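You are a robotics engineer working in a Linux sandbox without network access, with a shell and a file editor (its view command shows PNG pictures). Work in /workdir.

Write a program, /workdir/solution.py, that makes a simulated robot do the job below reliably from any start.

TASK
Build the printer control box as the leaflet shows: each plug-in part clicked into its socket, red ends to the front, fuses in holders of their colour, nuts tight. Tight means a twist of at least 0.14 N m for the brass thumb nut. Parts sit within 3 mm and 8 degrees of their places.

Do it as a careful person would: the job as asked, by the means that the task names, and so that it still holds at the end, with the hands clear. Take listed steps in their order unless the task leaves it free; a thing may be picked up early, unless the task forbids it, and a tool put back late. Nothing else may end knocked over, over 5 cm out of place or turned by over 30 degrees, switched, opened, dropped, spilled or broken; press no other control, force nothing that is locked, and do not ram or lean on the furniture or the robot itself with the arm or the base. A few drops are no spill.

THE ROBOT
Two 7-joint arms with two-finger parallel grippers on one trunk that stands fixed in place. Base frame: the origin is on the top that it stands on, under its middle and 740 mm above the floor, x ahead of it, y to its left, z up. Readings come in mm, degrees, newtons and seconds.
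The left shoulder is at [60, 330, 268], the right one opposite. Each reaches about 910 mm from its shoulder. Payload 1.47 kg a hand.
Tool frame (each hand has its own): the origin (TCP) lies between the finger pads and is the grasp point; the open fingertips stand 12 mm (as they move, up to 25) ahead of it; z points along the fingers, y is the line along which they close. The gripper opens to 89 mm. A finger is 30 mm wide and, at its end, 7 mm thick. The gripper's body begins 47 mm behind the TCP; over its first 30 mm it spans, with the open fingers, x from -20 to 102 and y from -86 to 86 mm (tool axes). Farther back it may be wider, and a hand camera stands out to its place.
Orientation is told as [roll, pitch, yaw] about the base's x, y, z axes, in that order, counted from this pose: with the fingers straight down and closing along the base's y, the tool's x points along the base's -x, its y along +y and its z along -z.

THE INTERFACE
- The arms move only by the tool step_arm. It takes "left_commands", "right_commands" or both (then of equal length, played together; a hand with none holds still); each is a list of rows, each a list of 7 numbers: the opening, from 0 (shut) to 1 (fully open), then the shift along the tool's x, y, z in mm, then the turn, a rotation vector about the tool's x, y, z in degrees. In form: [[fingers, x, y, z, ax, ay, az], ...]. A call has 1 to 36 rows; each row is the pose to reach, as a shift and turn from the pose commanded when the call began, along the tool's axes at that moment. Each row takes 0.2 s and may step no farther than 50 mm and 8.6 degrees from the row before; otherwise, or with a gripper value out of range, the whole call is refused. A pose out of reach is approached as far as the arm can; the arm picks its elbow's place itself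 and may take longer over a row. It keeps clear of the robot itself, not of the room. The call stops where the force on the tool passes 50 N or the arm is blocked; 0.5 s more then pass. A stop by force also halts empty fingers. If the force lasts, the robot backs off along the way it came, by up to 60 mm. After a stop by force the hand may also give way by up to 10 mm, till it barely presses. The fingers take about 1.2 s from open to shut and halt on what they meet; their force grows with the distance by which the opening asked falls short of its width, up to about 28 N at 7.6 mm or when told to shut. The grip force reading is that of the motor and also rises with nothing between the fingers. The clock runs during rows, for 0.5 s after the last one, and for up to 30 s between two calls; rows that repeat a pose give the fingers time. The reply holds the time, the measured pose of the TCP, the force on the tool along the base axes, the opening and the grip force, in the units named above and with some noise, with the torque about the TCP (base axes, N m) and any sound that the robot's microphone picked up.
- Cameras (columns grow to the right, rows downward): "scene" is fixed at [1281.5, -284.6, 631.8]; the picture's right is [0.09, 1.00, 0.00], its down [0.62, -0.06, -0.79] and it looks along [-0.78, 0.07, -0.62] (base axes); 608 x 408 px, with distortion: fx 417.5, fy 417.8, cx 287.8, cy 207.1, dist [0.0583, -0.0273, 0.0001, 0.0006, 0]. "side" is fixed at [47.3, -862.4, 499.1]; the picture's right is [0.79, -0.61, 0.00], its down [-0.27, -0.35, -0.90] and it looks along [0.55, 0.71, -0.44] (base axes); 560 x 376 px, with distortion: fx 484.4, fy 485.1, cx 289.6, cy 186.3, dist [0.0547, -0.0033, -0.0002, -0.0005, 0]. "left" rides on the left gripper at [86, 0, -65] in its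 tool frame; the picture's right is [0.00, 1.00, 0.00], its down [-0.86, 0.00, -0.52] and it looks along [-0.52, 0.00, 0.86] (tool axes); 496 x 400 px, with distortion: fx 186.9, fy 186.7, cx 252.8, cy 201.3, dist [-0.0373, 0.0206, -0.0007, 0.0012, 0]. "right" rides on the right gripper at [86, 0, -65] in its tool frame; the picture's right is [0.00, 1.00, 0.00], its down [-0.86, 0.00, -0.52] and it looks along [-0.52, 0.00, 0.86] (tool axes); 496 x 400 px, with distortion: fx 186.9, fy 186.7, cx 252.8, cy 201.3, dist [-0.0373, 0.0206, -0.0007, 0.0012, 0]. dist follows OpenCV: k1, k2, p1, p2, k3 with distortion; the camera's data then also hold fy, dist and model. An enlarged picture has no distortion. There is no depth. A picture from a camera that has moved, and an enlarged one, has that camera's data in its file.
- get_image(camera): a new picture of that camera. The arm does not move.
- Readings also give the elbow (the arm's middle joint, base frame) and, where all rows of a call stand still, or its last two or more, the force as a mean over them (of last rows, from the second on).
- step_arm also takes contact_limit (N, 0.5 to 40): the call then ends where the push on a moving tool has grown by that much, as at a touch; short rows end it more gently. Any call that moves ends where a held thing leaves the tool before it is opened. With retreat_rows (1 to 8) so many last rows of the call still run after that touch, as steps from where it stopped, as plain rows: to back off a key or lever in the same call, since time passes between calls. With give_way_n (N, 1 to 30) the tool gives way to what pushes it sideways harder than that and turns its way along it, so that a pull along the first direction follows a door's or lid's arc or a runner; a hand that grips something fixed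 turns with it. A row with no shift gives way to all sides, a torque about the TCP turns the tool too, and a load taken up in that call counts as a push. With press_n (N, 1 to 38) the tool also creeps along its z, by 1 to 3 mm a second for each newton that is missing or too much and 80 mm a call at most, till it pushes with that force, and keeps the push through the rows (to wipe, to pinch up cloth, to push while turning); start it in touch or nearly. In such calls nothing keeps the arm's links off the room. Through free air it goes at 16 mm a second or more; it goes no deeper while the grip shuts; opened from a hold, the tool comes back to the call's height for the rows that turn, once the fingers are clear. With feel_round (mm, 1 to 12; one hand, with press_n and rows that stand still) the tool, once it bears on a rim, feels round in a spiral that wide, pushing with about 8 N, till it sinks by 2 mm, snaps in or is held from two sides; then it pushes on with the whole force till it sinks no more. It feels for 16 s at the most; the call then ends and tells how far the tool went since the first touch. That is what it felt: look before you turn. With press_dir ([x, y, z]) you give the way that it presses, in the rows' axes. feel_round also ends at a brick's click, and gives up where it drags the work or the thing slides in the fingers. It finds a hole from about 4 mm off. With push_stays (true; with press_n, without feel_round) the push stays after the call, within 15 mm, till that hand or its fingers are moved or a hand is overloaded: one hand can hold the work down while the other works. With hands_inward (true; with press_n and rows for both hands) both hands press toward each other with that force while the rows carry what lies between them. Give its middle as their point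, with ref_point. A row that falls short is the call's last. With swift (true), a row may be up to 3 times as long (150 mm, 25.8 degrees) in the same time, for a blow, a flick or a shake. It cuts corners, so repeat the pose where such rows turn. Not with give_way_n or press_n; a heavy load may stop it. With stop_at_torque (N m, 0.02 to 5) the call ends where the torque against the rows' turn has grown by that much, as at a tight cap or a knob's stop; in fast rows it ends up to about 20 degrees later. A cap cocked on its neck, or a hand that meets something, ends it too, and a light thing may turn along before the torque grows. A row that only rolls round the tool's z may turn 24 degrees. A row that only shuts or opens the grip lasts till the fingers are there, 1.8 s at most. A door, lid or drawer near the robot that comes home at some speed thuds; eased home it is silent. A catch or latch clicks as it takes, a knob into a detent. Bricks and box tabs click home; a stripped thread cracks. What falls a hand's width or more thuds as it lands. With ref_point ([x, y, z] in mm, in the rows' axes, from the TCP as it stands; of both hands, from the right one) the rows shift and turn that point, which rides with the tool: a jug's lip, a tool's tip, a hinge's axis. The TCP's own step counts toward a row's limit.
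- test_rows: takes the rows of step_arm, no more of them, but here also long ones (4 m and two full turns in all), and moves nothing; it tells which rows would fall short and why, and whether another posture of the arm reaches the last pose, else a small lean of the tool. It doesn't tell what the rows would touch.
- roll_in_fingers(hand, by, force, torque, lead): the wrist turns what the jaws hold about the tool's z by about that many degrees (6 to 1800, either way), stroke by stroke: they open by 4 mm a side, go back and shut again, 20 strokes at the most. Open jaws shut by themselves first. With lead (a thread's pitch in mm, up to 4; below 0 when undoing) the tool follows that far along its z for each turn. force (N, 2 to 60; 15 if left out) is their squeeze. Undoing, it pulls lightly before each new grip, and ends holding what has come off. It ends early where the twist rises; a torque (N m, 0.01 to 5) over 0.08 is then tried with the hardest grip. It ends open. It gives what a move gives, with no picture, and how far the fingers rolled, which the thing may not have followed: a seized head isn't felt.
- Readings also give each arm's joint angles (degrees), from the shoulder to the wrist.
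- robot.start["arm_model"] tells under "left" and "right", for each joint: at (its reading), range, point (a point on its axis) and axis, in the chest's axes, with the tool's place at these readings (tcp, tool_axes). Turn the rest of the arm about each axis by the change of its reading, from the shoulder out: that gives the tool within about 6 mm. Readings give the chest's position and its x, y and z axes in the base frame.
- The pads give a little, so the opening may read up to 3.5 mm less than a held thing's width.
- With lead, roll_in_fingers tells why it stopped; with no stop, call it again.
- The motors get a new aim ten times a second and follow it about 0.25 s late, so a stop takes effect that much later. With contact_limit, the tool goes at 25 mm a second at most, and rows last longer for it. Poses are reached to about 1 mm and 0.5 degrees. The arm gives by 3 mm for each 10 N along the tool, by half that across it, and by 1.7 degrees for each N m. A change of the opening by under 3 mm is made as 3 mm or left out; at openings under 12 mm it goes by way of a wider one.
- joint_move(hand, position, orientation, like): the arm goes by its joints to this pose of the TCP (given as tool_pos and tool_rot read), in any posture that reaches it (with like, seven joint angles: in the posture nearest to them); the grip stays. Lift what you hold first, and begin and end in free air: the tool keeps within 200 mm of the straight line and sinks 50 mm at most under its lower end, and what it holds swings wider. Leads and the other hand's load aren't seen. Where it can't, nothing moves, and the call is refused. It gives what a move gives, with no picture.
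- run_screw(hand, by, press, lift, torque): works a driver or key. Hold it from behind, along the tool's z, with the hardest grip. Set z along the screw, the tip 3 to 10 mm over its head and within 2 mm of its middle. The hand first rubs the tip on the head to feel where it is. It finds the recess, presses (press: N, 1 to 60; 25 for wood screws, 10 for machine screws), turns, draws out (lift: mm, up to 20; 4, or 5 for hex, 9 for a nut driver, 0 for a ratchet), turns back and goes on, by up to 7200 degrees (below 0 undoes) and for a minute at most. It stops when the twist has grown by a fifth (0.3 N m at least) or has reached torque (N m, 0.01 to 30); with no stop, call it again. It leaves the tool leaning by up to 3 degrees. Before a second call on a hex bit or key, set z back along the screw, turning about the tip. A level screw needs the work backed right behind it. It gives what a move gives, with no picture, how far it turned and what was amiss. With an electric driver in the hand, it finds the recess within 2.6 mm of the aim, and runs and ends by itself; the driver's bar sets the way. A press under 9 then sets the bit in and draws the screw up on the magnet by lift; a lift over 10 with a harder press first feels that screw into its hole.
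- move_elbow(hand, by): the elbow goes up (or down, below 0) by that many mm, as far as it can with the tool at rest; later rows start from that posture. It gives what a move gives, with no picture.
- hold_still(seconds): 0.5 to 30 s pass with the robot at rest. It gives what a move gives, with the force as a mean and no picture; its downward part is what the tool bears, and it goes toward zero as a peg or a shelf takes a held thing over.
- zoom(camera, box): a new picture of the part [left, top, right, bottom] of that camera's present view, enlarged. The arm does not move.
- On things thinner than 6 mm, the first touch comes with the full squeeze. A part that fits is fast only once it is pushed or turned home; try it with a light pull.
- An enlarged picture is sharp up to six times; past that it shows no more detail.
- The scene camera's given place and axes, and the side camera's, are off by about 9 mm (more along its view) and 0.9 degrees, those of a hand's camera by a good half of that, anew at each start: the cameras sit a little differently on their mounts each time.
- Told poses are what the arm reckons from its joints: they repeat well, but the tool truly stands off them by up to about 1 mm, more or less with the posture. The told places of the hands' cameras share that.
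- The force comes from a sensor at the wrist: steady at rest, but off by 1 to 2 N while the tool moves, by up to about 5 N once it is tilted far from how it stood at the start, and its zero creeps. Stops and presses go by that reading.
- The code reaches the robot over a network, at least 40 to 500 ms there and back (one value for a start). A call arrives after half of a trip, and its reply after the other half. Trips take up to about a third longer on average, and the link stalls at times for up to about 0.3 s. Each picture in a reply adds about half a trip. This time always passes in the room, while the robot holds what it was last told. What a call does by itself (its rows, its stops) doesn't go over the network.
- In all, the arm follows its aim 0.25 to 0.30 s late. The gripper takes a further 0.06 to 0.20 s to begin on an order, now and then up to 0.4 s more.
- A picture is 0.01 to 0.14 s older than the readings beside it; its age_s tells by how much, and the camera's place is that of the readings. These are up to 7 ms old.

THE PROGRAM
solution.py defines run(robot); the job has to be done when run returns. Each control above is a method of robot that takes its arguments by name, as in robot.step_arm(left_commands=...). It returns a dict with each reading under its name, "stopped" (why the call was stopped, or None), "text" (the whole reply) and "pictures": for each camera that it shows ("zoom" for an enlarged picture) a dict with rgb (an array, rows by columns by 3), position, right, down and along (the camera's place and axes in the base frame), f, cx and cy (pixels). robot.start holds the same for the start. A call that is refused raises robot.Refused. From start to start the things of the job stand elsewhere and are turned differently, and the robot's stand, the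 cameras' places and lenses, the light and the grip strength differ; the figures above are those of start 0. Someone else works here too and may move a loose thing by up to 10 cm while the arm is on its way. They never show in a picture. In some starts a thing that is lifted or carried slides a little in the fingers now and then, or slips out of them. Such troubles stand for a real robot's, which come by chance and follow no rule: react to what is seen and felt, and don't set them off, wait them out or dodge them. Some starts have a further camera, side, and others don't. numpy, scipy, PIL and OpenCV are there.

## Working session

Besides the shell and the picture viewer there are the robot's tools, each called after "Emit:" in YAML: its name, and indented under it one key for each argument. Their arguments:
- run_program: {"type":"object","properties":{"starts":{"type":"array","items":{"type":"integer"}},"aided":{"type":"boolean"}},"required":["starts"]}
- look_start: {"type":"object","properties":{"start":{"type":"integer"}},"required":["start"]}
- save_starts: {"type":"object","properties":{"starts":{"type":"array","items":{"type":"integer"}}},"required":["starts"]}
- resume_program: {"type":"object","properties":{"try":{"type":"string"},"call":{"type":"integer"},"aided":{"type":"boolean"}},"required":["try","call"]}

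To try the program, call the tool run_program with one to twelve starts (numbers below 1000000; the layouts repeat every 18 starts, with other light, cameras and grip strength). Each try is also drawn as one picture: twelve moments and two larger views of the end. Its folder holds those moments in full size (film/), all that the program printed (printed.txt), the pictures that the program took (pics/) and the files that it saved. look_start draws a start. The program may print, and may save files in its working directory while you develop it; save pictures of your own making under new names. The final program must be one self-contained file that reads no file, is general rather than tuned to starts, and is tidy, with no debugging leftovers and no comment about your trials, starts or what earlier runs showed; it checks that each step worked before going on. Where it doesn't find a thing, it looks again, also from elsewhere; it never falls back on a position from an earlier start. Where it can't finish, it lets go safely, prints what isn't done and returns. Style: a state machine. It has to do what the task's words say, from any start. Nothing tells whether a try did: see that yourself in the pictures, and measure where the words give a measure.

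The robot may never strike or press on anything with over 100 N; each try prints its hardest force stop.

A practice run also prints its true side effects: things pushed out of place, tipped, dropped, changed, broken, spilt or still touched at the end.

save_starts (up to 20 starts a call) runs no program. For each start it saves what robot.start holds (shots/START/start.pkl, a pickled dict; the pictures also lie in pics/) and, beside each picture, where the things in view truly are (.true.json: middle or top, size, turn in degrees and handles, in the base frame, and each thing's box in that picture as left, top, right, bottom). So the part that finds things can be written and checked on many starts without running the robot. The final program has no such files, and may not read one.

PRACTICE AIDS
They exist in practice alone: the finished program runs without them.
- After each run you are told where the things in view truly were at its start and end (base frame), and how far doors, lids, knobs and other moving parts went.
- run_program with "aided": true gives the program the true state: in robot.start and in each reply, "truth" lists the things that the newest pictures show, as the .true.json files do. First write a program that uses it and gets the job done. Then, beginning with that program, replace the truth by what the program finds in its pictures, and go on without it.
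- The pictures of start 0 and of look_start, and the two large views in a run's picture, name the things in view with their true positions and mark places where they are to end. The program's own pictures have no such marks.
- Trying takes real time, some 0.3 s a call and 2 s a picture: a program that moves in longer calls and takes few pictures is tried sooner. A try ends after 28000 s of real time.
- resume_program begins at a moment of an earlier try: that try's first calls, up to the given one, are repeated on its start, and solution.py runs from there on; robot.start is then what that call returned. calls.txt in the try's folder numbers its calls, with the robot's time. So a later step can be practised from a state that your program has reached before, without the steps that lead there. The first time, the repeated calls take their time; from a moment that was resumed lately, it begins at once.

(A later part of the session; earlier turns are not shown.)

Emit:
run_program:
  starts: [7200,7202,7203,7205,7206,7208,7210,7212,7213,7214,7215,7217]

```text
start 7200: the program ran to its end; ended at 1946 s after 1076 calls; force stops 0; side effects: none; picture: runs/038_start7200/film.png
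truly, at the start (base frame, mm): green mainboard middle [332.0, -96.0, 25.0], turned -2.0 degrees; cable grommet middle [464.0, -117.0, 17.0], turned 2.0 degrees; cable grommet middle [496.0, -316.0, 17.0], turned 134.0 degrees; control box lid middle [782.0, -116.0, 28.0], turned -2.0 degrees; stepper driver middle [198.0, -90.0, 14.0], turned 69.0 degrees; stepper driver middle [262.0, -249.0, 14.0], turned 11.0 degrees; stepper driver middle [260.0, -345.0, 2.0], turned 137.0 degrees; stepper driver middle [562.0, -306.0, 14.0], turned 90.0 degrees; stepper driver middle [390.0, -199.0, 17.0], turned -2.0 degrees; terminal block middle [175.0, -200.0, 13.0], turned -14.0 degrees; terminal block middle [353.0, -320.0, 13.0], turned -44.0 degrees; terminal block middle [360.0, -201.0, 13.0], turned 61.0 degrees; red fuse middle [665.0, -281.0, 16.0], turned -2.0 degrees; yellow fuse middle [715.0, -283.0, 16.0], turned -2.0 degrees; wifi module middle [748.0, -332.0, 15.0], turned 45.0 degrees; blue relay middle [914.0, -277.0, 4.0], turned -97.0 degrees
truly, at the end (base frame, mm): green mainboard middle [532.0, -211.0, 27.0], turned -3.0 degrees; cable grommet middle [443.0, -218.0, 41.0], turned -3.0 degrees; cable grommet middle [622.0, -202.0, 41.0], turned 177.0 degrees; control box lid middle [533.0, -210.0, 44.0], turned -3.0 degrees; stepper driver middle [533.0, -184.0, 29.0], turned -3.0 degrees; stepper driver middle [510.0, -183.0, 29.0], turned -3.0 degrees; stepper driver middle [579.0, -186.0, 29.0], turned -3.0 degrees; stepper driver middle [556.0, -185.0, 29.0], turned -3.0 degrees; stepper driver middle [488.0, -182.0, 29.0], turned -3.0 degrees; terminal block middle [488.0, -242.0, 29.0], turned -3.0 degrees; terminal block middle [512.0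, -243.0, 29.0], turned -3.0 degrees; terminal block middle [536.0, -244.0, 29.0], turned -2.0 degrees; red fuse middle [560.0, -243.0, 28.0], turned -3.0 degrees; yellow fuse middle [579.0, -244.0, 28.0], turned -3.0 degrees; wifi module middle [486.0, -211.0, 27.0], turned -3.0 degrees; blue relay middle [576.0, -216.0, 29.0], turned 177.0 degrees
The control box is built.

start 7202: the program ran to its end; ended at 2244 s after 1176 calls; force stops 0; side effects: none; picture: runs/038_start7202/film.png
truly, at the start (base frame, mm): green mainboard middle [737.0, 224.0, 26.0], turned -169.0 degrees; cable grommet middle [606.0, 214.0, 18.0], turned 3.0 degrees; cable grommet middle [614.0, 120.0, 1.0], turned -8.0 degrees; control box lid middle [295.0, 138.0, 28.0], turned -169.0 degrees; stepper driver middle [888.0, 353.0, 9.0], turned 16.0 degrees; stepper driver middle [739.0, 323.0, 14.0], turned 126.0 degrees; stepper driver middle [717.0, 438.0, 14.0], turned 42.0 degrees; stepper driver middle [687.0, 336.0, 14.0], turned -117.0 degrees; stepper driver middle [570.0, 380.0, 14.0], turned 86.0 degrees; terminal block middle [848.0, 452.0, 13.0], turned -174.0 degrees; terminal block middle [649.0, 428.0, 13.0], turned 68.0 degrees; terminal block middle [504.0, 380.0, 13.0], turned 144.0 degrees; red fuse middle [371.0, 326.0, 17.0], turned -169.0 degrees; yellow fuse middle [322.0, 316.0, 17.0], turned -169.0 degrees; wifi module middle [177.0, 346.0, 16.0], turned 123.0 degrees; blue relay middle [183.0, 209.0, 15.0], turned -142.0 degrees
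truly, at the end (base frame, mm): green mainboard middle [516.0, 287.0, 28.0], turned -169.0 degrees; cable grommet middle [600.0, 316.0, 42.0], turned 11.0 degrees; cable grommet middle [431.0, 258.0, 42.0], turned -169.0 degrees; control box lid middle [516.0, 286.0, 45.0], turned -169.0 degrees; stepper driver middle [476.0, 252.0, 30.0], turned -169.0 degrees; stepper driver middle [521.0, 261.0, 30.0], turned -169.0 degrees; stepper driver middle [498.0, 257.0, 30.0], turned -169.0 degrees; stepper driver middle [566.0, 270.0, 30.0], turned -169.0 degrees; stepper driver middle [543.0, 265.0, 30.0], turned -169.0 degrees; terminal block middle [505.0, 319.0, 30.0], turned -169.0 degrees; terminal block middle [528.0, 323.0, 30.0], turned -169.0 degrees; terminal block middle [552.0, 328.0, 30.0], turned -169.0 degrees; red fuse middle [482.0, 312.0, 29.0], turned -169.0 degrees; yellow fuse middle [463.0, 309.0, 29.0], turned -169.0 degrees; wifi module middle [560.0, 299.0, 28.0], turned -169.0 degrees; blue relay middle [472.0, 282.0, 30.0], turned -169.0 degrees
The control box is built.

start 7203: the program ran to its end; ended at 3208 s after 1481 calls; force stops 0; side effects: none; picture: runs/038_start7203/film.png
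truly, at the start (base frame, mm): green mainboard middle [360.0, -85.0, 27.0], turned 0.0 degrees; cable grommet middle [504.0, -46.0, 19.0], turned 130.0 degrees; cable grommet middle [521.0, -291.0, 19.0], turned 18.0 degrees; control box lid middle [810.0, -87.0, 30.0], turned 0.0 degrees; stepper driver middle [184.0, -207.0, 6.0], turned 173.0 degrees; stepper driver middle [199.0, -268.0, 16.0], turned 47.0 degrees; stepper driver middle [226.0, -89.0, 16.0], turned 165.0 degrees; stepper driver middle [440.0, -226.0, 16.0], turned 75.0 degrees; stepper driver middle [421.0, -186.0, 19.0], turned 0.0 degrees; terminal block middle [270.0, -220.0, 15.0], turned -163.0 degrees; terminal block middle [682.0, -308.0, 15.0], turned -44.0 degrees; terminal block middle [408.0, -282.0, 15.0], turned -137.0 degrees; red fuse middle [649.0, -271.0, 11.0], turned 46.0 degrees; yellow fuse middle [749.0, -257.0, 18.0], turned 0.0 degrees; wifi module middle [914.0, -186.0, 17.0], turned 153.0 degrees; blue relay middle [886.0, -338.0, 6.0], turned 73.0 degrees
truly, at the end (base frame, mm): green mainboard middle [565.0, -191.0, 29.0], turned 0.0 degrees; cable grommet middle [476.0, -202.0, 43.0], turned 180.0 degrees; cable grommet middle [653.0, -180.0, 43.0], turned 0.0 degrees; control box lid middle [565.0, -190.0, 46.0], turned 0.0 degrees; stepper driver middle [611.0, -165.0, 31.0], turned 0.0 degrees; stepper driver middle [542.0, -164.0, 31.0], turned 0.0 degrees; stepper driver middle [565.0, -164.0, 31.0], turned 0.0 degrees; stepper driver middle [588.0, -165.0, 31.0], turned 0.0 degrees; stepper driver middle [519.0, -164.0, 31.0], turned 0.0 degrees; terminal block middle [546.0, -224.0, 31.0], turned -1.0 degrees; terminal block middle [522.0, -224.0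, 31.0], turned 0.0 degrees; terminal block middle [570.0, -224.0, 31.0], turned 0.0 degrees; red fuse middle [594.0, -222.0, 30.0], turned 179.0 degrees; yellow fuse middle [613.0, -222.0, 30.0], turned -1.0 degrees; wifi module middle [519.0, -194.0, 29.0], turned 0.0 degrees; blue relay middle [609.0, -194.0, 31.0], turned -1.0 degrees
driver 5: the arm did not get there: stopped (right hand): the held thing left the tool; the commanded pose is now the measured one
driver 5: no grasp reaches the part
driver 5: the part is not where it was seen
driver 5: the part is not where it was seen
driver 5: the part is not where it was seen
driver 5: the part is not where it was seen
driver 5: the part is not where it was seen
driver 5: the part is not where it was seen
The control box is built.

start 7205: the program ran to its end; ended at 2832 s after 1549 calls; force stops 0; side effects: none; picture: runs/038_start7205/film.png
truly, at the start (base frame, mm): green mainboard middle [713.0, 66.0, 26.0], turned 177.0 degrees; cable grommet middle [453.0, 25.0, 18.0], turned 126.0 degrees; cable grommet middle [435.0, 298.0, 18.0], turned -156.0 degrees; control box lid middle [263.0, 91.0, 29.0], turned 177.0 degrees; stepper driver middle [856.0, 234.0, 15.0], turned 101.0 degrees; stepper driver middle [745.0, 278.0, 15.0], turned 16.0 degrees; stepper driver middle [878.0, 156.0, 14.0], turned -31.0 degrees; stepper driver middle [629.0, 204.0, 15.0], turned -177.0 degrees; stepper driver middle [678.0, 207.0, 15.0], turned 53.0 degrees; terminal block middle [841.0, 145.0, 13.0], turned 90.0 degrees; terminal block middle [639.0, 303.0, 13.0], turned -51.0 degrees; terminal block middle [669.0, 239.0, 18.0], turned 177.0 degrees; red fuse middle [383.0, 254.0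, 17.0], turned 177.0 degrees; yellow fuse middle [333.0, 257.0, 17.0], turned 177.0 degrees; wifi module middle [185.0, 230.0, 16.0], turned -99.0 degrees; blue relay middle [249.0, 226.0, 15.0], turned -90.0 degrees
truly, at the end (base frame, mm): green mainboard middle [514.0, 182.0, 28.0], turned 177.0 degrees; cable grommet middle [425.0, 175.0, 42.0], turned 177.0 degrees; cable grommet middle [603.0, 189.0, 42.0], turned 177.0 degrees; control box lid middle [514.0, 182.0, 45.0], turned 177.0 degrees; stepper driver middle [490.0, 156.0, 30.0], turned 177.0 degrees; stepper driver middle [536.0, 154.0, 30.0], turned 176.0 degrees; stepper driver middle [467.0, 158.0, 30.0], turned 177.0 degrees; stepper driver middle [513.0, 155.0, 30.0], turned 177.0 degrees; stepper driver middle [559.0, 152.0, 30.0], turned 177.0 degrees; terminal block middle [535.0, 214.0, 30.0], turned 177.0 degrees; terminal block middle [511.0, 215.0, 30.0], turned 176.0 degrees; terminal block middle [559.0, 213.0, 30.0], turned 177.0 degrees; red fuse middle [487.0, 214.0, 29.0], turned 177.0 degrees; yellow fuse middle [468.0, 215.0, 29.0], turned -4.0 degrees; wifi module middle [560.0, 182.0, 28.0], turned 176.0 degrees; blue relay middle [470.0, 187.0, 30.0], turned -3.0 degrees
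driver 1: the arm did not get there: stopped (left hand): the held thing left the tool; the commanded pose is now the measured one
driver 2: the part is not where it was seen
terminal 2: the arm did not get there: stopped (left hand): the held thing left the tool; the commanded pose is now the measured one
yellow fuse: the part has slipped out of the fingers
yellow fuse: the part has slipped out of the fingers
yellow fuse: the fingers met something 10 mm above their grasp
yellow fuse: the fingers met something 4 mm above their grasp
yellow fuse: the fingers met something 11 mm above their grasp
yellow fuse: the fingers met something 9 mm above their grasp
yellow fuse: the fingers met something 4 mm above their grasp
yellow fuse: the fingers met something 10 mm above their grasp
yellow fuse: the fingers met something 10 mm above their grasp
yellow fuse: the fingers met something 3 mm above their grasp
yellow fuse: the fingers met something 11 mm above their grasp
The control box is built.

start 7206: the program ran to its end; ended at 2214 s after 1140 calls; force stops 0; side effects: none; picture: runs/038_start7206/film.png
truly, at the start (base frame, mm): green mainboard middle [352.0, -162.0, 25.0], turned -12.0 degrees; cable grommet middle [483.0, -174.0, 17.0], turned -12.0 degrees; cable grommet middle [543.0, -221.0, 17.0], turned -49.0 degrees; control box lid middle [879.0, -217.0, 27.0], turned 59.0 degrees; stepper driver middle [226.0, -346.0, 13.0], turned 59.0 degrees; stepper driver middle [258.0, -165.0, 13.0], turned 174.0 degrees; stepper driver middle [300.0, -230.0, 13.0], turned -84.0 degrees; stepper driver middle [353.0, -284.0, 13.0], turned -55.0 degrees; stepper driver middle [428.0, -374.0, 13.0], turned -152.0 degrees; terminal block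 middle [233.0, -248.0, 12.0], turned -98.0 degrees; terminal block middle [344.0, -367.0, 12.0], turned 91.0 degrees; terminal block middle [493.0, -377.0, 12.0], turned -11.0 degrees; red fuse middle [650.0, -399.0, 16.0], turned -12.0 degrees; yellow fuse middle [704.0, -385.0, 9.0], turned 68.0 degrees; wifi module middle [718.0, -505.0, 2.0], turned 99.0 degrees; blue relay middle [856.0, -437.0, 13.0], turned 65.0 degrees
truly, at the end (base frame, mm): green mainboard middle [532.0, -307.0, 27.0], turned -12.0 degrees; cable grommet middle [443.0, -300.0, 41.0], turned -12.0 degrees; cable grommet middle [621.0, -314.0, 41.0], turned -12.0 degrees; control box lid middle [533.0, -307.0, 43.0], turned -12.0 degrees; stepper driver middle [560.0, -286.0, 29.0], turned -12.0 degrees; stepper driver middle [538.0, -281.0, 29.0], turned -12.0 degrees; stepper driver middle [516.0, -276.0, 29.0], turned -12.0 degrees; stepper driver middle [583.0, -291.0, 29.0], turned -12.0 degrees; stepper driver middle [493.0, -271.0, 29.0], turned -12.0 degrees; terminal block middle [507.0, -336.0, 28.0], turned -12.0 degrees; terminal block middle [530.0, -341.0, 28.0], turned -12.0 degrees; terminal block middle [483.0, -331.0, 28.0], turned -12.0 degrees; red fuse middle [554.0, -344.0, 28.0], turned -12.0 degrees; yellow fuse middle [573.0, -348.0, 28.0], turned -12.0 degrees; wifi module middle [487.0, -301.0, 27.0], turned -12.0 degrees; blue relay middle [575.0, -320.0, 29.0], turned 168.0 degrees
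driver 5: the fingers shut on nothing
The control box is built.

start 7208: the program ran to its end; ended at 2230 s after 1121 calls; force stops 0; side effects: none; picture: runs/038_start7208/film.png
truly, at the start (base frame, mm): green mainboard middle [765.0, 229.0, 28.0], turned -167.0 degrees; cable grommet middle [599.0, 143.0, 20.0], turned -41.0 degrees; cable grommet middle [514.0, 382.0, 20.0], turned -78.0 degrees; control box lid middle [328.0, 125.0, 30.0], turned -167.0 degrees; stepper driver middle [806.0, 326.0, 16.0], turned 144.0 degrees; stepper driver middle [775.0, 494.0, 4.0], turned -123.0 degrees; stepper driver middle [763.0, 444.0, 16.0], turned -100.0 degrees; stepper driver middle [673.0, 305.0, 16.0], turned -57.0 degrees; stepper driver middle [703.0, 377.0, 16.0], turned 57.0 degrees; terminal block middle [919.0, 355.0, 3.0], turned -43.0 degrees; terminal block middle [700.0, 420.0, 15.0], turned -136.0 degrees; terminal block middle [656.0, 367.0, 15.0], turned 112.0 degrees; red fuse middle [395.0, 316.0, 19.0], turned -167.0 degrees; yellow fuse middle [347.0, 305.0, 19.0], turned -167.0 degrees; wifi module middle [236.0, 299.0, 17.0], turned 36.0 degrees; blue relay middle [147.0, 167.0, 4.0], turned 145.0 degrees
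truly, at the end (base frame, mm): green mainboard middle [542.0, 284.0, 30.0], turned -167.0 degrees; cable grommet middle [626.0, 315.0, 44.0], turned 13.0 degrees; cable grommet middle [458.0, 251.0, 44.0], turned -167.0 degrees; control box lid middle [542.0, 283.0, 46.0], turned -167.0 degrees; stepper driver middle [548.0, 258.0, 32.0], turned -167.0 degrees; stepper driver middle [504.0, 247.0, 32.0], turned -167.0 degrees; stepper driver middle [593.0, 268.0, 32.0], turned -167.0 degrees; stepper driver middle [526.0, 252.0, 32.0], turned -167.0 degrees; stepper driver middle [571.0, 263.0, 32.0], turned -167.0 degrees; terminal block middle [530.0, 315.0, 31.0], turned -167.0 degrees; terminal block middle [553.0, 320.0, 31.0], turned -167.0 degrees; terminal block middle [576.0, 326.0, 31.0], turned -167.0 degrees; red fuse middle [507.0, 307.0, 31.0], turned -167.0 degrees; yellow fuse middle [488.0, 303.0, 31.0], turned -167.0 degrees; wifi module middle [586.0, 297.0, 29.0], turned -167.0 degrees; blue relay middle [499.0, 276.0, 32.0], turned -167.0 degrees
The control box is built.

start 7210: the program ran to its end; ended at 2148 s after 1218 calls; force stops 0; side effects: none; picture: runs/038_start7210/film.png
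truly, at the start (base frame, mm): green mainboard middle [364.0, -83.0, 30.0], turned 1.0 degrees; cable grommet middle [554.0, -96.0, 21.0], turned 170.0 degrees; cable grommet middle [649.0, -279.0, 21.0], turned 117.0 degrees; control box lid middle [898.0, -83.0, 32.0], turned -179.0 degrees; stepper driver middle [253.0, -267.0, 18.0], turned 153.0 degrees; stepper driver middle [315.0, -206.0, 18.0], turned 33.0 degrees; stepper driver middle [360.0, -263.0, 18.0], turned 46.0 degrees; stepper driver middle [381.0, -183.0, 22.0], turned 1.0 degrees; stepper driver middle [437.0, -250.0, 18.0], turned 132.0 degrees; terminal block middle [202.0, -110.0, 17.0], turned -167.0 degrees; terminal block middle [521.0, -304.0, 17.0], turned 147.0 degrees; terminal block middle [406.0, -225.0, 17.0], turned -93.0 degrees; red fuse middle [699.0, -278.0, 13.0], turned 171.0 degrees; yellow fuse middle [756.0, -249.0, 21.0], turned 1.0 degrees; wifi module middle [819.0, -287.0, 19.0], turned -143.0 degrees; blue relay middle [916.0, -282.0, 18.0], turned 5.0 degrees
truly, at the end (base frame, mm): green mainboard middle [571.0, -186.0, 32.0], turned 0.0 degrees; cable grommet middle [482.0, -199.0, 45.0], turned -180.0 degrees; cable grommet middle [659.0, -173.0, 45.0], turned -180.0 degrees; control box lid middle [571.0, -187.0, 48.0], turned -180.0 degrees; stepper driver middle [548.0, -159.0, 34.0], turned 0.0 degrees; stepper driver middle [617.0, -159.0, 34.0], turned 0.0 degrees; stepper driver middle [571.0, -159.0, 34.0], turned 0.0 degrees; stepper driver middle [525.0, -159.0, 34.0], turned 0.0 degrees; stepper driver middle [594.0, -159.0, 34.0], turned 0.0 degrees; terminal block middle [528.0, -219.0, 33.0], turned 0.0 degrees; terminal block middle [576.0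, -219.0, 33.0], turned 0.0 degrees; terminal block middle [552.0, -219.0, 33.0], turned 0.0 degrees; red fuse middle [600.0, -216.0, 32.0], turned -180.0 degrees; yellow fuse middle [619.0, -216.0, 33.0], turned 0.0 degrees; wifi module middle [525.0, -189.0, 31.0], turned 0.0 degrees; blue relay middle [615.0, -188.0, 34.0], turned -180.0 degrees
terminal 1: the arm could not come down: stopped in row 1 (right hand): the held thing left the tool; the commanded pose is now the measured one
red fuse: the fingers shut on nothing
The control box is built.

start 7212: the program ran to its end; ended at 2164 s after 1115 calls; force stops 0; side effects: none; picture: runs/038_start7212/film.png
truly, at the start (base frame, mm): green mainboard middle [663.0, -38.0, 21.0], turned 170.0 degrees; cable grommet middle [435.0, 225.0, 13.0], turned 82.0 degrees; cable grommet middle [531.0, -64.0, 13.0], turned -29.0 degrees; control box lid middle [220.0, 41.0, 23.0], turned 170.0 degrees; stepper driver middle [770.0, -41.0, 9.0], turned 169.0 degrees; stepper driver middle [791.0, 197.0, -3.0], turned -70.0 degrees; stepper driver middle [873.0, 85.0, -3.0], turned 28.0 degrees; stepper driver middle [664.0, 64.0, 13.0], turned 170.0 degrees; stepper driver middle [511.0, 176.0, 9.0], turned -137.0 degrees; terminal block middle [801.0, 137.0, 8.0], turned -34.0 degrees; terminal block middle [689.0, 169.0, 8.0], turned -100.0 degrees; terminal block middle [649.0, 108.0, 8.0], turned -145.0 degrees; red fuse middle [358.0, 189.0, 12.0], turned 170.0 degrees; yellow fuse middle [313.0, 222.0, 5.0], turned -132.0 degrees; wifi module middle [153.0, 308.0, -1.0], turned 2.0 degrees; blue relay middle [163.0, 234.0, 10.0], turned 86.0 degrees
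truly, at the end (base frame, mm): green mainboard middle [479.0, 102.0, 23.0], turned 170.0 degrees; cable grommet middle [568.0, 98.0, 37.0], turned -10.0 degrees; cable grommet middle [390.0, 106.0, 37.0], turned -10.0 degrees; control box lid middle [479.0, 101.0, 40.0], turned 170.0 degrees; stepper driver middle [474.0, 76.0, 25.0], turned 170.0 degrees; stepper driver middle [452.0, 80.0, 25.0], turned 170.0 degrees; stepper driver middle [429.0, 84.0, 25.0], turned 170.0 degrees; stepper driver middle [520.0, 68.0, 25.0], turned 170.0 degrees; stepper driver middle [497.0, 72.0, 25.0], turned 170.0 degrees; terminal block middle [480.0, 136.0, 25.0], turned 170.0 degrees; terminal block middle [527.0, 127.0, 25.0], turned 170.0 degrees; terminal block middle [503.0, 131.0, 25.0], turned 170.0 degrees; red fuse middle [456.0, 138.0, 24.0], turned 170.0 degrees; yellow fuse middle [437.0, 141.0, 24.0], turned -10.0 degrees; wifi module middle [525.0, 97.0, 23.0], turned 170.0 degrees; blue relay middle [436.0, 113.0, 25.0], turned 170.0 degrees
grommet 2: the part is not where it was seen
The control box is built.

start 7213: the program ran to its end; ended at 2170 s after 1177 calls; force stops 0; side effects: none; picture: runs/038_start7213/film.png
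truly, at the start (base frame, mm): green mainboard middle [739.0, 124.0, 27.0], turned -177.0 degrees; cable grommet middle [557.0, 66.0, 19.0], turned -31.0 degrees; cable grommet middle [389.0, 96.0, 19.0], turned -153.0 degrees; control box lid middle [186.0, 82.0, 24.0], turned -77.0 degrees; stepper driver middle [731.0, 354.0, 16.0], turned 137.0 degrees; stepper driver middle [840.0, 328.0, 16.0], turned 63.0 degrees; stepper driver middle [809.0, 238.0, 16.0], turned -32.0 degrees; stepper driver middle [603.0, 310.0, 16.0], turned 155.0 degrees; stepper driver middle [645.0, 210.0, 16.0], turned 108.0 degrees; terminal block middle [862.0, 279.0, 15.0], turned 151.0 degrees; terminal block middle [653.0, 323.0, 15.0], turned -11.0 degrees; terminal block middle [711.0, 227.0, 15.0], turned 19.0 degrees; red fuse middle [389.0, 273.0, 18.0], turned -177.0 degrees; yellow fuse middle [339.0, 270.0, 18.0], turned -177.0 degrees; wifi module middle [261.0, 284.0, 17.0], turned -37.0 degrees; blue relay middle [205.0, 321.0, 16.0], turned -63.0 degrees
truly, at the end (base frame, mm): green mainboard middle [528.0, 216.0, 29.0], turned -177.0 degrees; cable grommet middle [440.0, 199.0, 43.0], turned 3.0 degrees; cable grommet middle [616.0, 233.0, 43.0], turned -177.0 degrees; control box lid middle [528.0, 216.0, 46.0], turned 3.0 degrees; stepper driver middle [484.0, 187.0, 31.0], turned -177.0 degrees; stepper driver middle [530.0, 189.0, 31.0], turned -177.0 degrees; stepper driver middle [575.0, 192.0, 31.0], turned -177.0 degrees; stepper driver middle [553.0, 191.0, 31.0], turned -177.0 degrees; stepper driver middle [507.0, 188.0, 31.0], turned -177.0 degrees; terminal block middle [569.0, 252.0, 31.0], turned -176.0 degrees; terminal block middle [521.0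, 249.0, 31.0], turned -176.0 degrees; terminal block middle [545.0, 250.0, 31.0], turned -177.0 degrees; red fuse middle [497.0, 245.0, 31.0], turned -176.0 degrees; yellow fuse middle [478.0, 244.0, 30.0], turned -176.0 degrees; wifi module middle [574.0, 222.0, 29.0], turned -177.0 degrees; blue relay middle [484.0, 216.0, 31.0], turned 3.0 degrees
The control box is built.

start 7214: the program ran to its end; ended at 2296 s after 1255 calls; force stops 0; side effects: none; picture: runs/038_start7214/film.png
truly, at the start (base frame, mm): green mainboard middle [312.0, -92.0, 31.0], turned -6.0 degrees; cable grommet middle [620.0, -49.0, 6.0], turned 91.0 degrees; cable grommet middle [497.0, -125.0, 23.0], turned 105.0 degrees; control box lid middle [760.0, -141.0, 33.0], turned -6.0 degrees; stepper driver middle [222.0, -254.0, 19.0], turned 84.0 degrees; stepper driver middle [271.0, -306.0, 19.0], turned 154.0 degrees; stepper driver middle [183.0, -94.0, 19.0], turned 18.0 degrees; stepper driver middle [317.0, -193.0, 23.0], turned -6.0 degrees; stepper driver middle [335.0, -251.0, 19.0], turned -101.0 degrees; terminal block middle [254.0, -201.0, 18.0], turned 132.0 degrees; terminal block middle [341.0, -310.0, 18.0], turned -122.0 degrees; terminal block middle [392.0, -233.0, 18.0], turned -83.0 degrees; red fuse middle [654.0, -302.0, 15.0], turned 77.0 degrees; yellow fuse middle [681.0, -304.0, 22.0], turned -6.0 degrees; wifi module middle [727.0, -361.0, 21.0], turned -166.0 degrees; blue relay middle [831.0, -330.0, 19.0], turned -38.0 degrees
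truly, at the end (base frame, mm): green mainboard middle [505.0, -218.0, 33.0], turned -7.0 degrees; cable grommet middle [594.0, -216.0, 47.0], turned -7.0 degrees; cable grommet middle [415.0, -220.0, 47.0], turned 173.0 degrees; control box lid middle [505.0, -220.0, 49.0], turned -7.0 degrees; stepper driver middle [485.0, -189.0, 35.0], turned -7.0 degrees; stepper driver middle [508.0, -192.0, 35.0], turned -6.0 degrees; stepper driver middle [554.0, -197.0, 35.0], turned -7.0 degrees; stepper driver middle [462.0, -186.0, 35.0], turned -7.0 degrees; stepper driver middle [531.0, -194.0, 35.0], turned -7.0 degrees; terminal block middle [506.0, -252.0, 34.0], turned -7.0 degrees; terminal block middle [458.0, -246.0, 34.0], turned -7.0 degrees; terminal block middle [482.0, -249.0, 34.0], turned -7.0 degrees; red fuse middle [530.0, -253.0, 34.0], turned -7.0 degrees; yellow fuse middle [549.0, -255.0, 34.0], turned -7.0 degrees; wifi module middle [459.0, -216.0, 33.0], turned -6.0 degrees; blue relay middle [548.0, -226.0, 35.0], turned 173.0 degrees
mainboard: the arm did not get there: stopped (right hand): the held thing left the tool; the commanded pose is now the measured one
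driver 3: the part is not where it was seen
terminal 3: the fingers shut on nothing
The control box is built.

start 7215: the program ran to its end; ended at 2222 s after 1081 calls; force stops 0; side effects: none; picture: runs/038_start7215/film.png
truly, at the start (base frame, mm): green mainboard middle [334.0, -116.0, 26.0], turned -8.0 degrees; cable grommet middle [672.0, -103.0, 18.0], turned -48.0 degrees; cable grommet middle [452.0, -150.0, 18.0], turned -103.0 degrees; control box lid middle [879.0, -168.0, 23.0], turned -92.0 degrees; stepper driver middle [175.0, -288.0, 15.0], turned 37.0 degrees; stepper driver middle [173.0, -138.0, 15.0], turned 41.0 degrees; stepper driver middle [239.0, -359.0, 3.0], turned 118.0 degrees; stepper driver middle [419.0, -326.0, 15.0], turned -152.0 degrees; stepper driver middle [381.0, -224.0, 18.0], turned -8.0 degrees; terminal block middle [292.0, -254.0, 13.0], turned -83.0 degrees; terminal block middle [301.0, -346.0, 13.0], turned -177.0 degrees; terminal block middle [362.0, -292.0, 18.0], turned -8.0 degrees; red fuse middle [647.0, -333.0, 17.0], turned -8.0 degrees; yellow fuse middle [696.0, -340.0, 17.0], turned -8.0 degrees; wifi module middle [822.0, -387.0, 16.0], turned -24.0 degrees; blue relay middle [785.0, -439.0, 3.0], turned 39.0 degrees
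truly, at the end (base frame, mm): green mainboard middle [523.0, -250.0, 28.0], turned -8.0 degrees; cable grommet middle [612.0, -251.0, 42.0], turned -8.0 degrees; cable grommet middle [434.0, -249.0, 42.0], turned 172.0 degrees; control box lid middle [523.0, -250.0, 45.0], turned -8.0 degrees; stepper driver middle [527.0, -223.0, 30.0], turned -8.0 degrees; stepper driver middle [549.0, -227.0, 30.0], turned -8.0 degrees; stepper driver middle [572.0, -230.0, 30.0], turned -8.0 degrees; stepper driver middle [504.0, -220.0, 30.0], turned -8.0 degrees; stepper driver middle [481.0, -217.0, 30.0], turned -8.0 degrees; terminal block middle [523.0, -284.0, 30.0], turned -8.0 degrees; terminal block middle [499.0, -280.0, 30.0], turned -8.0 degrees; terminal block middle [475.0, -276.0, 30.0], turned -8.0 degrees; red fuse middle [547.0, -285.0, 29.0], turned -8.0 degrees; yellow fuse middle [566.0, -288.0, 29.0], turned -8.0 degrees; wifi module middle [477.0, -246.0, 28.0], turned -8.0 degrees; blue relay middle [566.0, -259.0, 30.0], turned 172.0 degrees
driver 5: the arm could not come down: stopped in row 3 (right hand): the held thing left the tool; the commanded pose is now the measured one
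The control box is built.

start 7217: the program ran to its end; ended at 2550 s after 1357 calls; force stops 0; side effects: none; picture: runs/038_start7217/film.png
truly, at the start (base frame, mm): green mainboard middle [747.0, 220.0, 30.0], turned -170.0 degrees; cable grommet middle [605.0, 214.0, 21.0], turned 114.0 degrees; cable grommet middle [444.0, 358.0, 21.0], turned 171.0 degrees; control box lid middle [253.0, 135.0, 32.0], turned 173.0 degrees; stepper driver middle [767.0, 484.0, 8.0], turned 134.0 degrees; stepper driver middle [818.0, 380.0, 18.0], turned -137.0 degrees; stepper driver middle [900.0, 278.0, 18.0], turned -23.0 degrees; stepper driver middle [661.0, 298.0, 18.0], turned 29.0 degrees; stepper driver middle [686.0, 355.0, 18.0], turned 108.0 degrees; terminal block middle [738.0, 478.0, 5.0], turned -32.0 degrees; terminal block middle [670.0, 438.0, 17.0], turned -39.0 degrees; terminal block middle [690.0, 401.0, 17.0], turned -155.0 degrees; red fuse middle [398.0, 311.0, 13.0], turned -156.0 degrees; yellow fuse middle [333.0, 316.0, 21.0], turned -170.0 degrees; wifi module middle [165.0, 294.0, 19.0], turned 71.0 degrees; blue relay middle [253.0, 310.0, 18.0], turned 160.0 degrees
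truly, at the end (base frame, mm): green mainboard middle [527.0, 285.0, 32.0], turned -170.0 degrees; cable grommet middle [612.0, 313.0, 45.0], turned -170.0 degrees; cable grommet middle [441.0, 258.0, 45.0], turned -170.0 degrees; control box lid middle [527.0, 285.0, 48.0], turned -170.0 degrees; stepper driver middle [486.0, 251.0, 34.0], turned -170.0 degrees; stepper driver middle [577.0, 268.0, 34.0], turned -170.0 degrees; stepper driver middle [509.0, 255.0, 34.0], turned -170.0 degrees; stepper driver middle [532.0, 259.0, 34.0], turned -170.0 degrees; stepper driver middle [554.0, 263.0, 34.0], turned -170.0 degrees; terminal block middle [563.0, 326.0, 33.0], turned -169.0 degrees; terminal block middle [516.0, 317.0, 33.0], turned -169.0 degrees; terminal block middle [539.0, 322.0, 33.0], turned -170.0 degrees; red fuse middle [493.0, 311.0, 33.0], turned 11.0 degrees; yellow fuse middle [474.0, 307.0, 33.0], turned -169.0 degrees; wifi module middle [571.0, 297.0, 31.0], turned -169.0 degrees; blue relay middle [483.0, 280.0, 34.0], turned 10.0 degrees
red fuse: the fingers shut on nothing
red fuse: the part is not seen under the hand
fan: the arm did not get there: stopped (left hand): the held thing left the tool; the commanded pose is now the measured one
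guard: joint_move was refused: it found no way there; nothing moved
guard: joint_move was refused: it found no way there; nothing moved
The control box is built.
```

```bash
cd /workdir && md5sum solution.py; cat dev/ends.py; cat dev/zp.py; python3 dev/ends.py 038
```

```text
8ca36098af7ead8d4a0c84b18aab180e  solution.py
# ends.py RUN : crops of the last film frame around the box
import sys,glob,cv2,numpy as np
ims=[]
for d in sorted(glob.glob(f'/workdir/runs/{sys.argv[1]}_*')):
    if not glob.glob(d+'/film/*.png'): continue
    im=cv2.imread(sorted(glob.glob(d+'/film/*.png'))[-1]); h=cv2.cvtColor(im,cv2.COLOR_BGR2HSV)
    m=cv2.GaussianBlur((((h[...,0]>4)&(h[...,0]<14))&(h[...,1]>170)&(h[...,2]>60)).astype('f4'),(0,0),12); m[:,:150]=0;m[:130]=0
    y,x=np.unravel_index(m.argmax(),m.shape); c=cv2.resize(cv2.getRectSubPix(im,(130,100),(float(x),float(y-12))),None,fx=2.5,fy=2.5,interpolation=cv2.INTER_CUBIC)
    cv2.putText(c,d.split('start')[1],(4,18),0,.6,(0,255,255),2); ims.append(c)
ims+=[0*ims[0]]*(-len(ims)%4); cv2.imwrite('/tmp/o.png',np.vstack([np.hstack(ims[i:i+4]) for i in range(0,len(ims),4)]))
# zp.py RUN_start FROM TO [scale] [cols] [every] : montage of a clean run's pictures by call number
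import sys,glob,os,cv2,numpy as np
d=f'/workdir/runs/{sys.argv[1]}/pics'; a,b=int(sys.argv[2]),int(sys.argv[3]); sc=float((sys.argv[4:] or [.33])[0]); cols=int((sys.argv[5:] or [8])[0]); ev=int((sys.argv[6:] or [1])[0])
fs=sorted((int(os.path.basename(f).split('_')[0]),f) for f in glob.glob(d+'/*zoom.png')); ims=[]
for n,f in [x for x in fs if a<=x[0]<=b][::ev]:
    im=cv2.resize(cv2.imread(f),(int(496*sc),int(400*sc)),interpolation=cv2.INTER_AREA); cv2.putText(im,str(n),(2,12),0,.45,(0,255,255),1); ims.append(im)
ims+=[0*ims[0]]*(-len(ims)%cols); cv2.imwrite('/tmp/o.png',np.vstack([np.hstack(ims[i:i+cols]) for i in range(0,len(ims),cols)])); print(len(ims))
```

View /tmp/o.png

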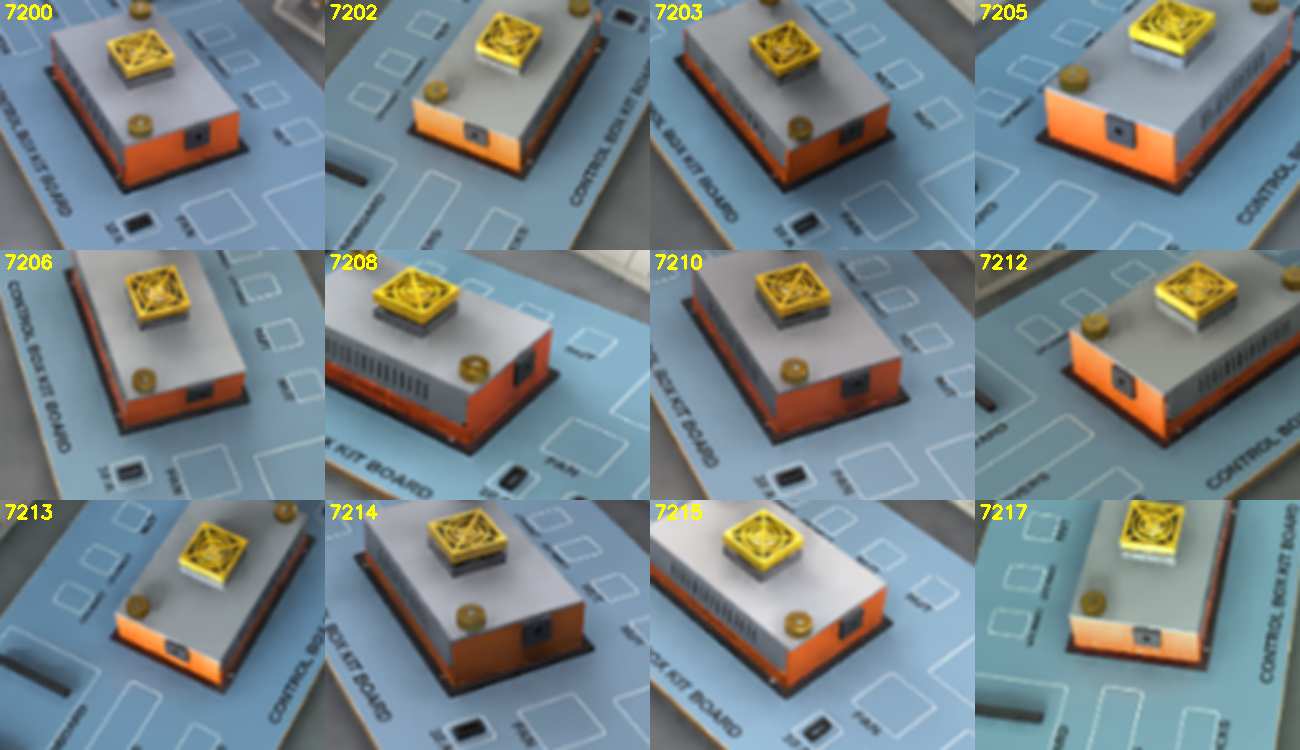

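```bash
cd /workdir && sed -i 's/(130,100),(float(x),float(y-12))),None,fx=2.5,fy=2.5/(190,135),(float(x),float(y-26))),None,fx=1.8,fy=1.8/' dev/ends.py && python3 dev/ends.py 038 && cp /tmp/o.png /tmp/ends.png; ls runs/038_start7205; cat runs/038_start7205/printed.txt | cut -c1-100; python3 dev/zp.py 038_start7205 900 1330 0.26 11 1
```

```text
calls.txt
film
film.png
pics
printed.txt
solution.py
driver 1: the arm did not get there: stopped (left hand): the held thing left the tool; the commande
driver 2: the part is not where it was seen
terminal 2: the arm did not get there: stopped (left hand): the held thing left the tool; the comman
yellow fuse: the part has slipped out of the fingers
yellow fuse: the part has slipped out of the fingers
yellow fuse: the fingers met something 10 mm above their grasp
yellow fuse: the fingers met something 4 mm above their grasp
yellow fuse: the fingers met something 11 mm above their grasp
yellow fuse: the fingers met something 9 mm above their grasp
yellow fuse: the fingers met something 4 mm above their grasp
yellow fuse: the fingers met something 10 mm above their grasp
yellow fuse: the fingers met something 10 mm above their grasp
yellow fuse: the fingers met something 3 mm above their grasp
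yellow fuse: the fingers met something 11 mm above their grasp
The control box is built.
132
```

View /tmp/ends.png

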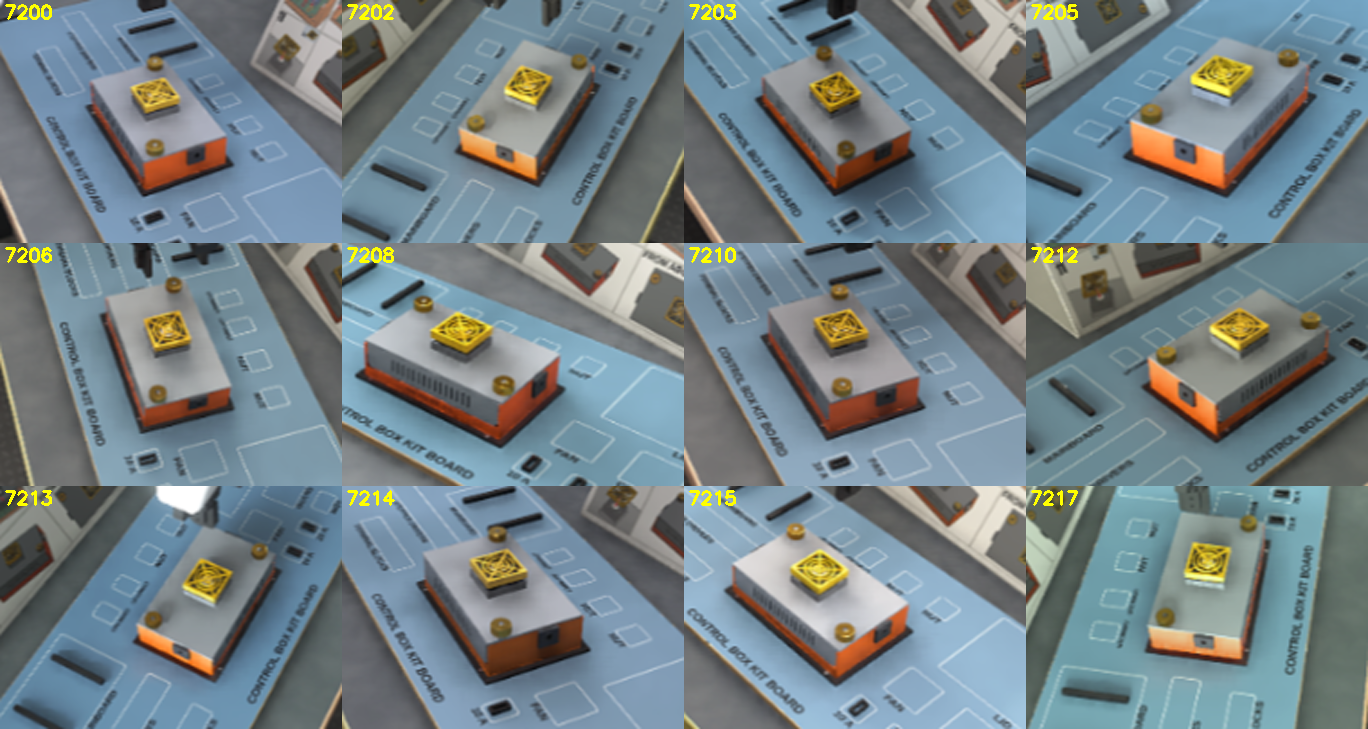

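View /tmp/o.png

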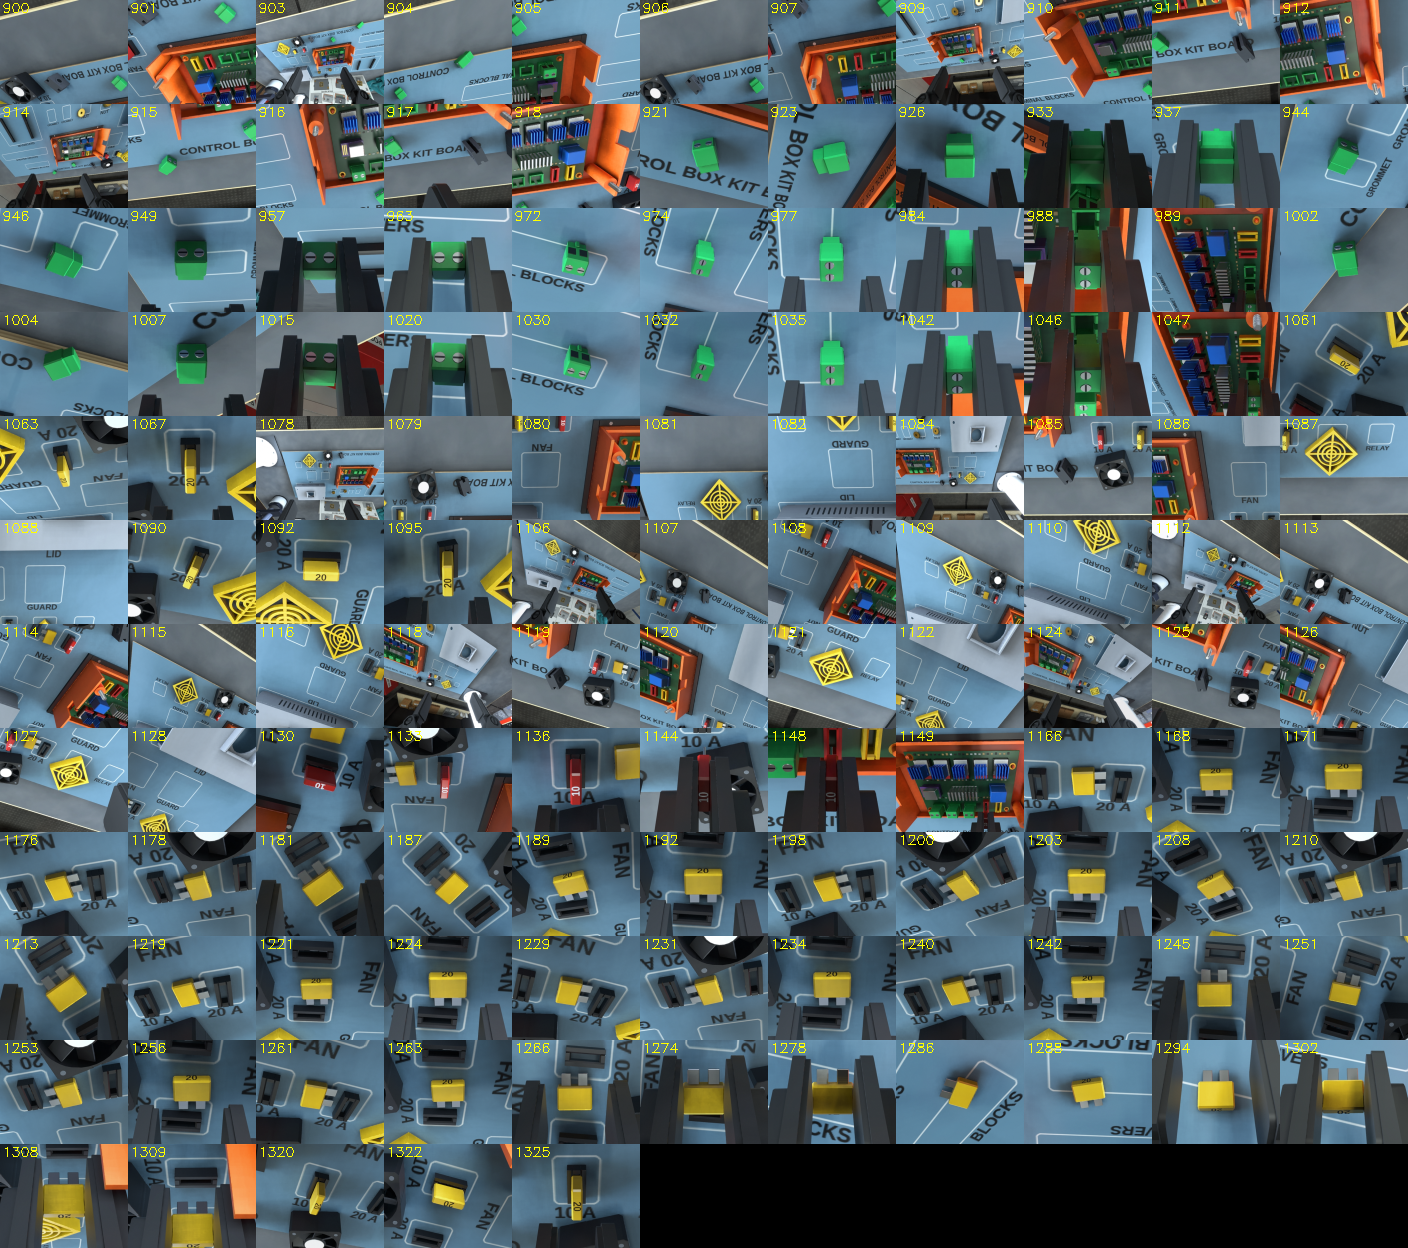

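```bash
cd /workdir && cat dev/clean.py; cat /tmp/t3.py 2>/dev/null | head -40; sed -n 1164,1200p runs/038_start7205/calls.txt | tr '\n' ';'
```

```text
# offline access to a clean run's pictures
import glob,os,json,pickle,cv2,numpy as np
from core import *
import core
def load(run,start):
    S=pickle.load(open(f'/workdir/shots/{start}/start.pkl','rb'))
    fs=sorted((int(os.path.basename(f).split('_')[0]),f) for f in glob.glob(f'/workdir/runs/{run}_start{start}/pics/*zoom.json'))
    return S,dict(fs)
def view(S,side,f,C=np.eye(4),w=89.):
    p=json.load(open(f)); p['rgb']=cv2.imread(f[:-4]+'png')[...,::-1]
    class R: start=S
    a=Arm(R,side); return View(p,C,told_pose(p)@inverse(a.mount),w)
def overlay(v,things,sc=1):
    im=v.rgb[...,::-1].copy()
    for t in things:
        c=t.kind.shape.seen_edges(apply(inverse(t.pose),v.eye))
        for x,y in v.project(apply(t.pose,t.kind.shape.edge_points[c])):
            if 0<=x<im.shape[1] and 0<=y<im.shape[0]: im[int(y),int(x)]=(0,255,255)
    return cv2.resize(im,None,fx=sc,fy=sc,interpolation=cv2.INTER_AREA)
from clean import *
import time
S,F=load('033',5402); D=pickle.load(open('/tmp/b5402.pkl','rb')); K,C=D['K'],D['C']
def bench():
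    B=Bench(K,[Kinematics(S,h).shoulder for h in('left','right')]); B.ground=D['ground']; B.leaflet=D['leaflet']; B.things=[Thing(KINDS[k],T) for k,T in D['things'] if k!='mainboard']; return B
for a,b in((112,143),(144,223),(224,311),(312,361)):
    sv=[view(S,'left',F[n],C) for n in F if a<=n<=b]; B=bench(); kind=KINDS['mainboard']; B.fallen.add(kind)
    pts,ch=B.chart(sv,['green'])
    c,l=next(B.hunches(pts,ch['green'],kind.shape.radius,8))
    for dz,l in((0,32),(12,55)):
        t=time.time(); cc=c+dz*EZ; vs=B.best_views(sv,cc,.7*kind.shape.radius)
        x=Thing(kind,*search_pose(kind,vs,B.ground,cc,l,B.floors(kind,cc,l),3,()))
        print(a,l,round(time.time()-t),round(x.score,2),apply(B.to_kit,x.middle).round(),round(tilt_of(x.pose)),(x.corners[:,2].min()-K[2,3]).round())
1164 1867.7 s step_arm;1165 1867.8 s zoom;1166 1870.5 s joint_move;1167 1870.6 s zoom;1168 1883.2 s step_arm;1169 1884.8 s joint_move;1170 1884.9 s zoom;1171 1887.2 s step_arm;1172 1888.7 s step_arm;1173 1891.0 s joint_move;1174 1892.8 s step_arm;1175 1892.9 s zoom;1176 1895.1 s joint_move;1177 1895.2 s zoom;1178 1907.8 s step_arm;1179 1912.1 s joint_move;1180 1912.2 s zoom;1181 1914.3 s step_arm;1182 1915.9 s step_arm;1183 1917.3 s step_arm;1184 1918.6 s joint_move;1185 1920.4 s step_arm;1186 1920.5 s zoom;1187 1925.7 s joint_move;1188 1925.8 s zoom;1189 1937.7 s step_arm;1190 1939.3 s joint_move;1191 1939.4 s zoom;1192 1941.7 s step_arm;1193 1943.1 s step_arm;1194 1945.0 s joint_move;1195 1946.6 s step_arm;1196 1946.7 s zoom;1197 1948.5 s joint_move;1198 1948.6 s zoom;1199 1965.5 s step_arm;1200 1969.8 s joint_move;
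```

Emit:
save_starts:
  starts: [7203,7205,7217]

```text
shots/7203: start.pkl, pics/000_scene.true.json, pics/000_right.true.json, pics/000_left.true.json, pics/000_side.true.json
shots/7205: start.pkl, pics/000_scene.true.json, pics/000_right.true.json, pics/000_left.true.json, pics/000_side.true.json
shots/7217: start.pkl, pics/000_scene.true.json, pics/000_right.true.json, pics/000_left.true.json, pics/000_side.true.json
```

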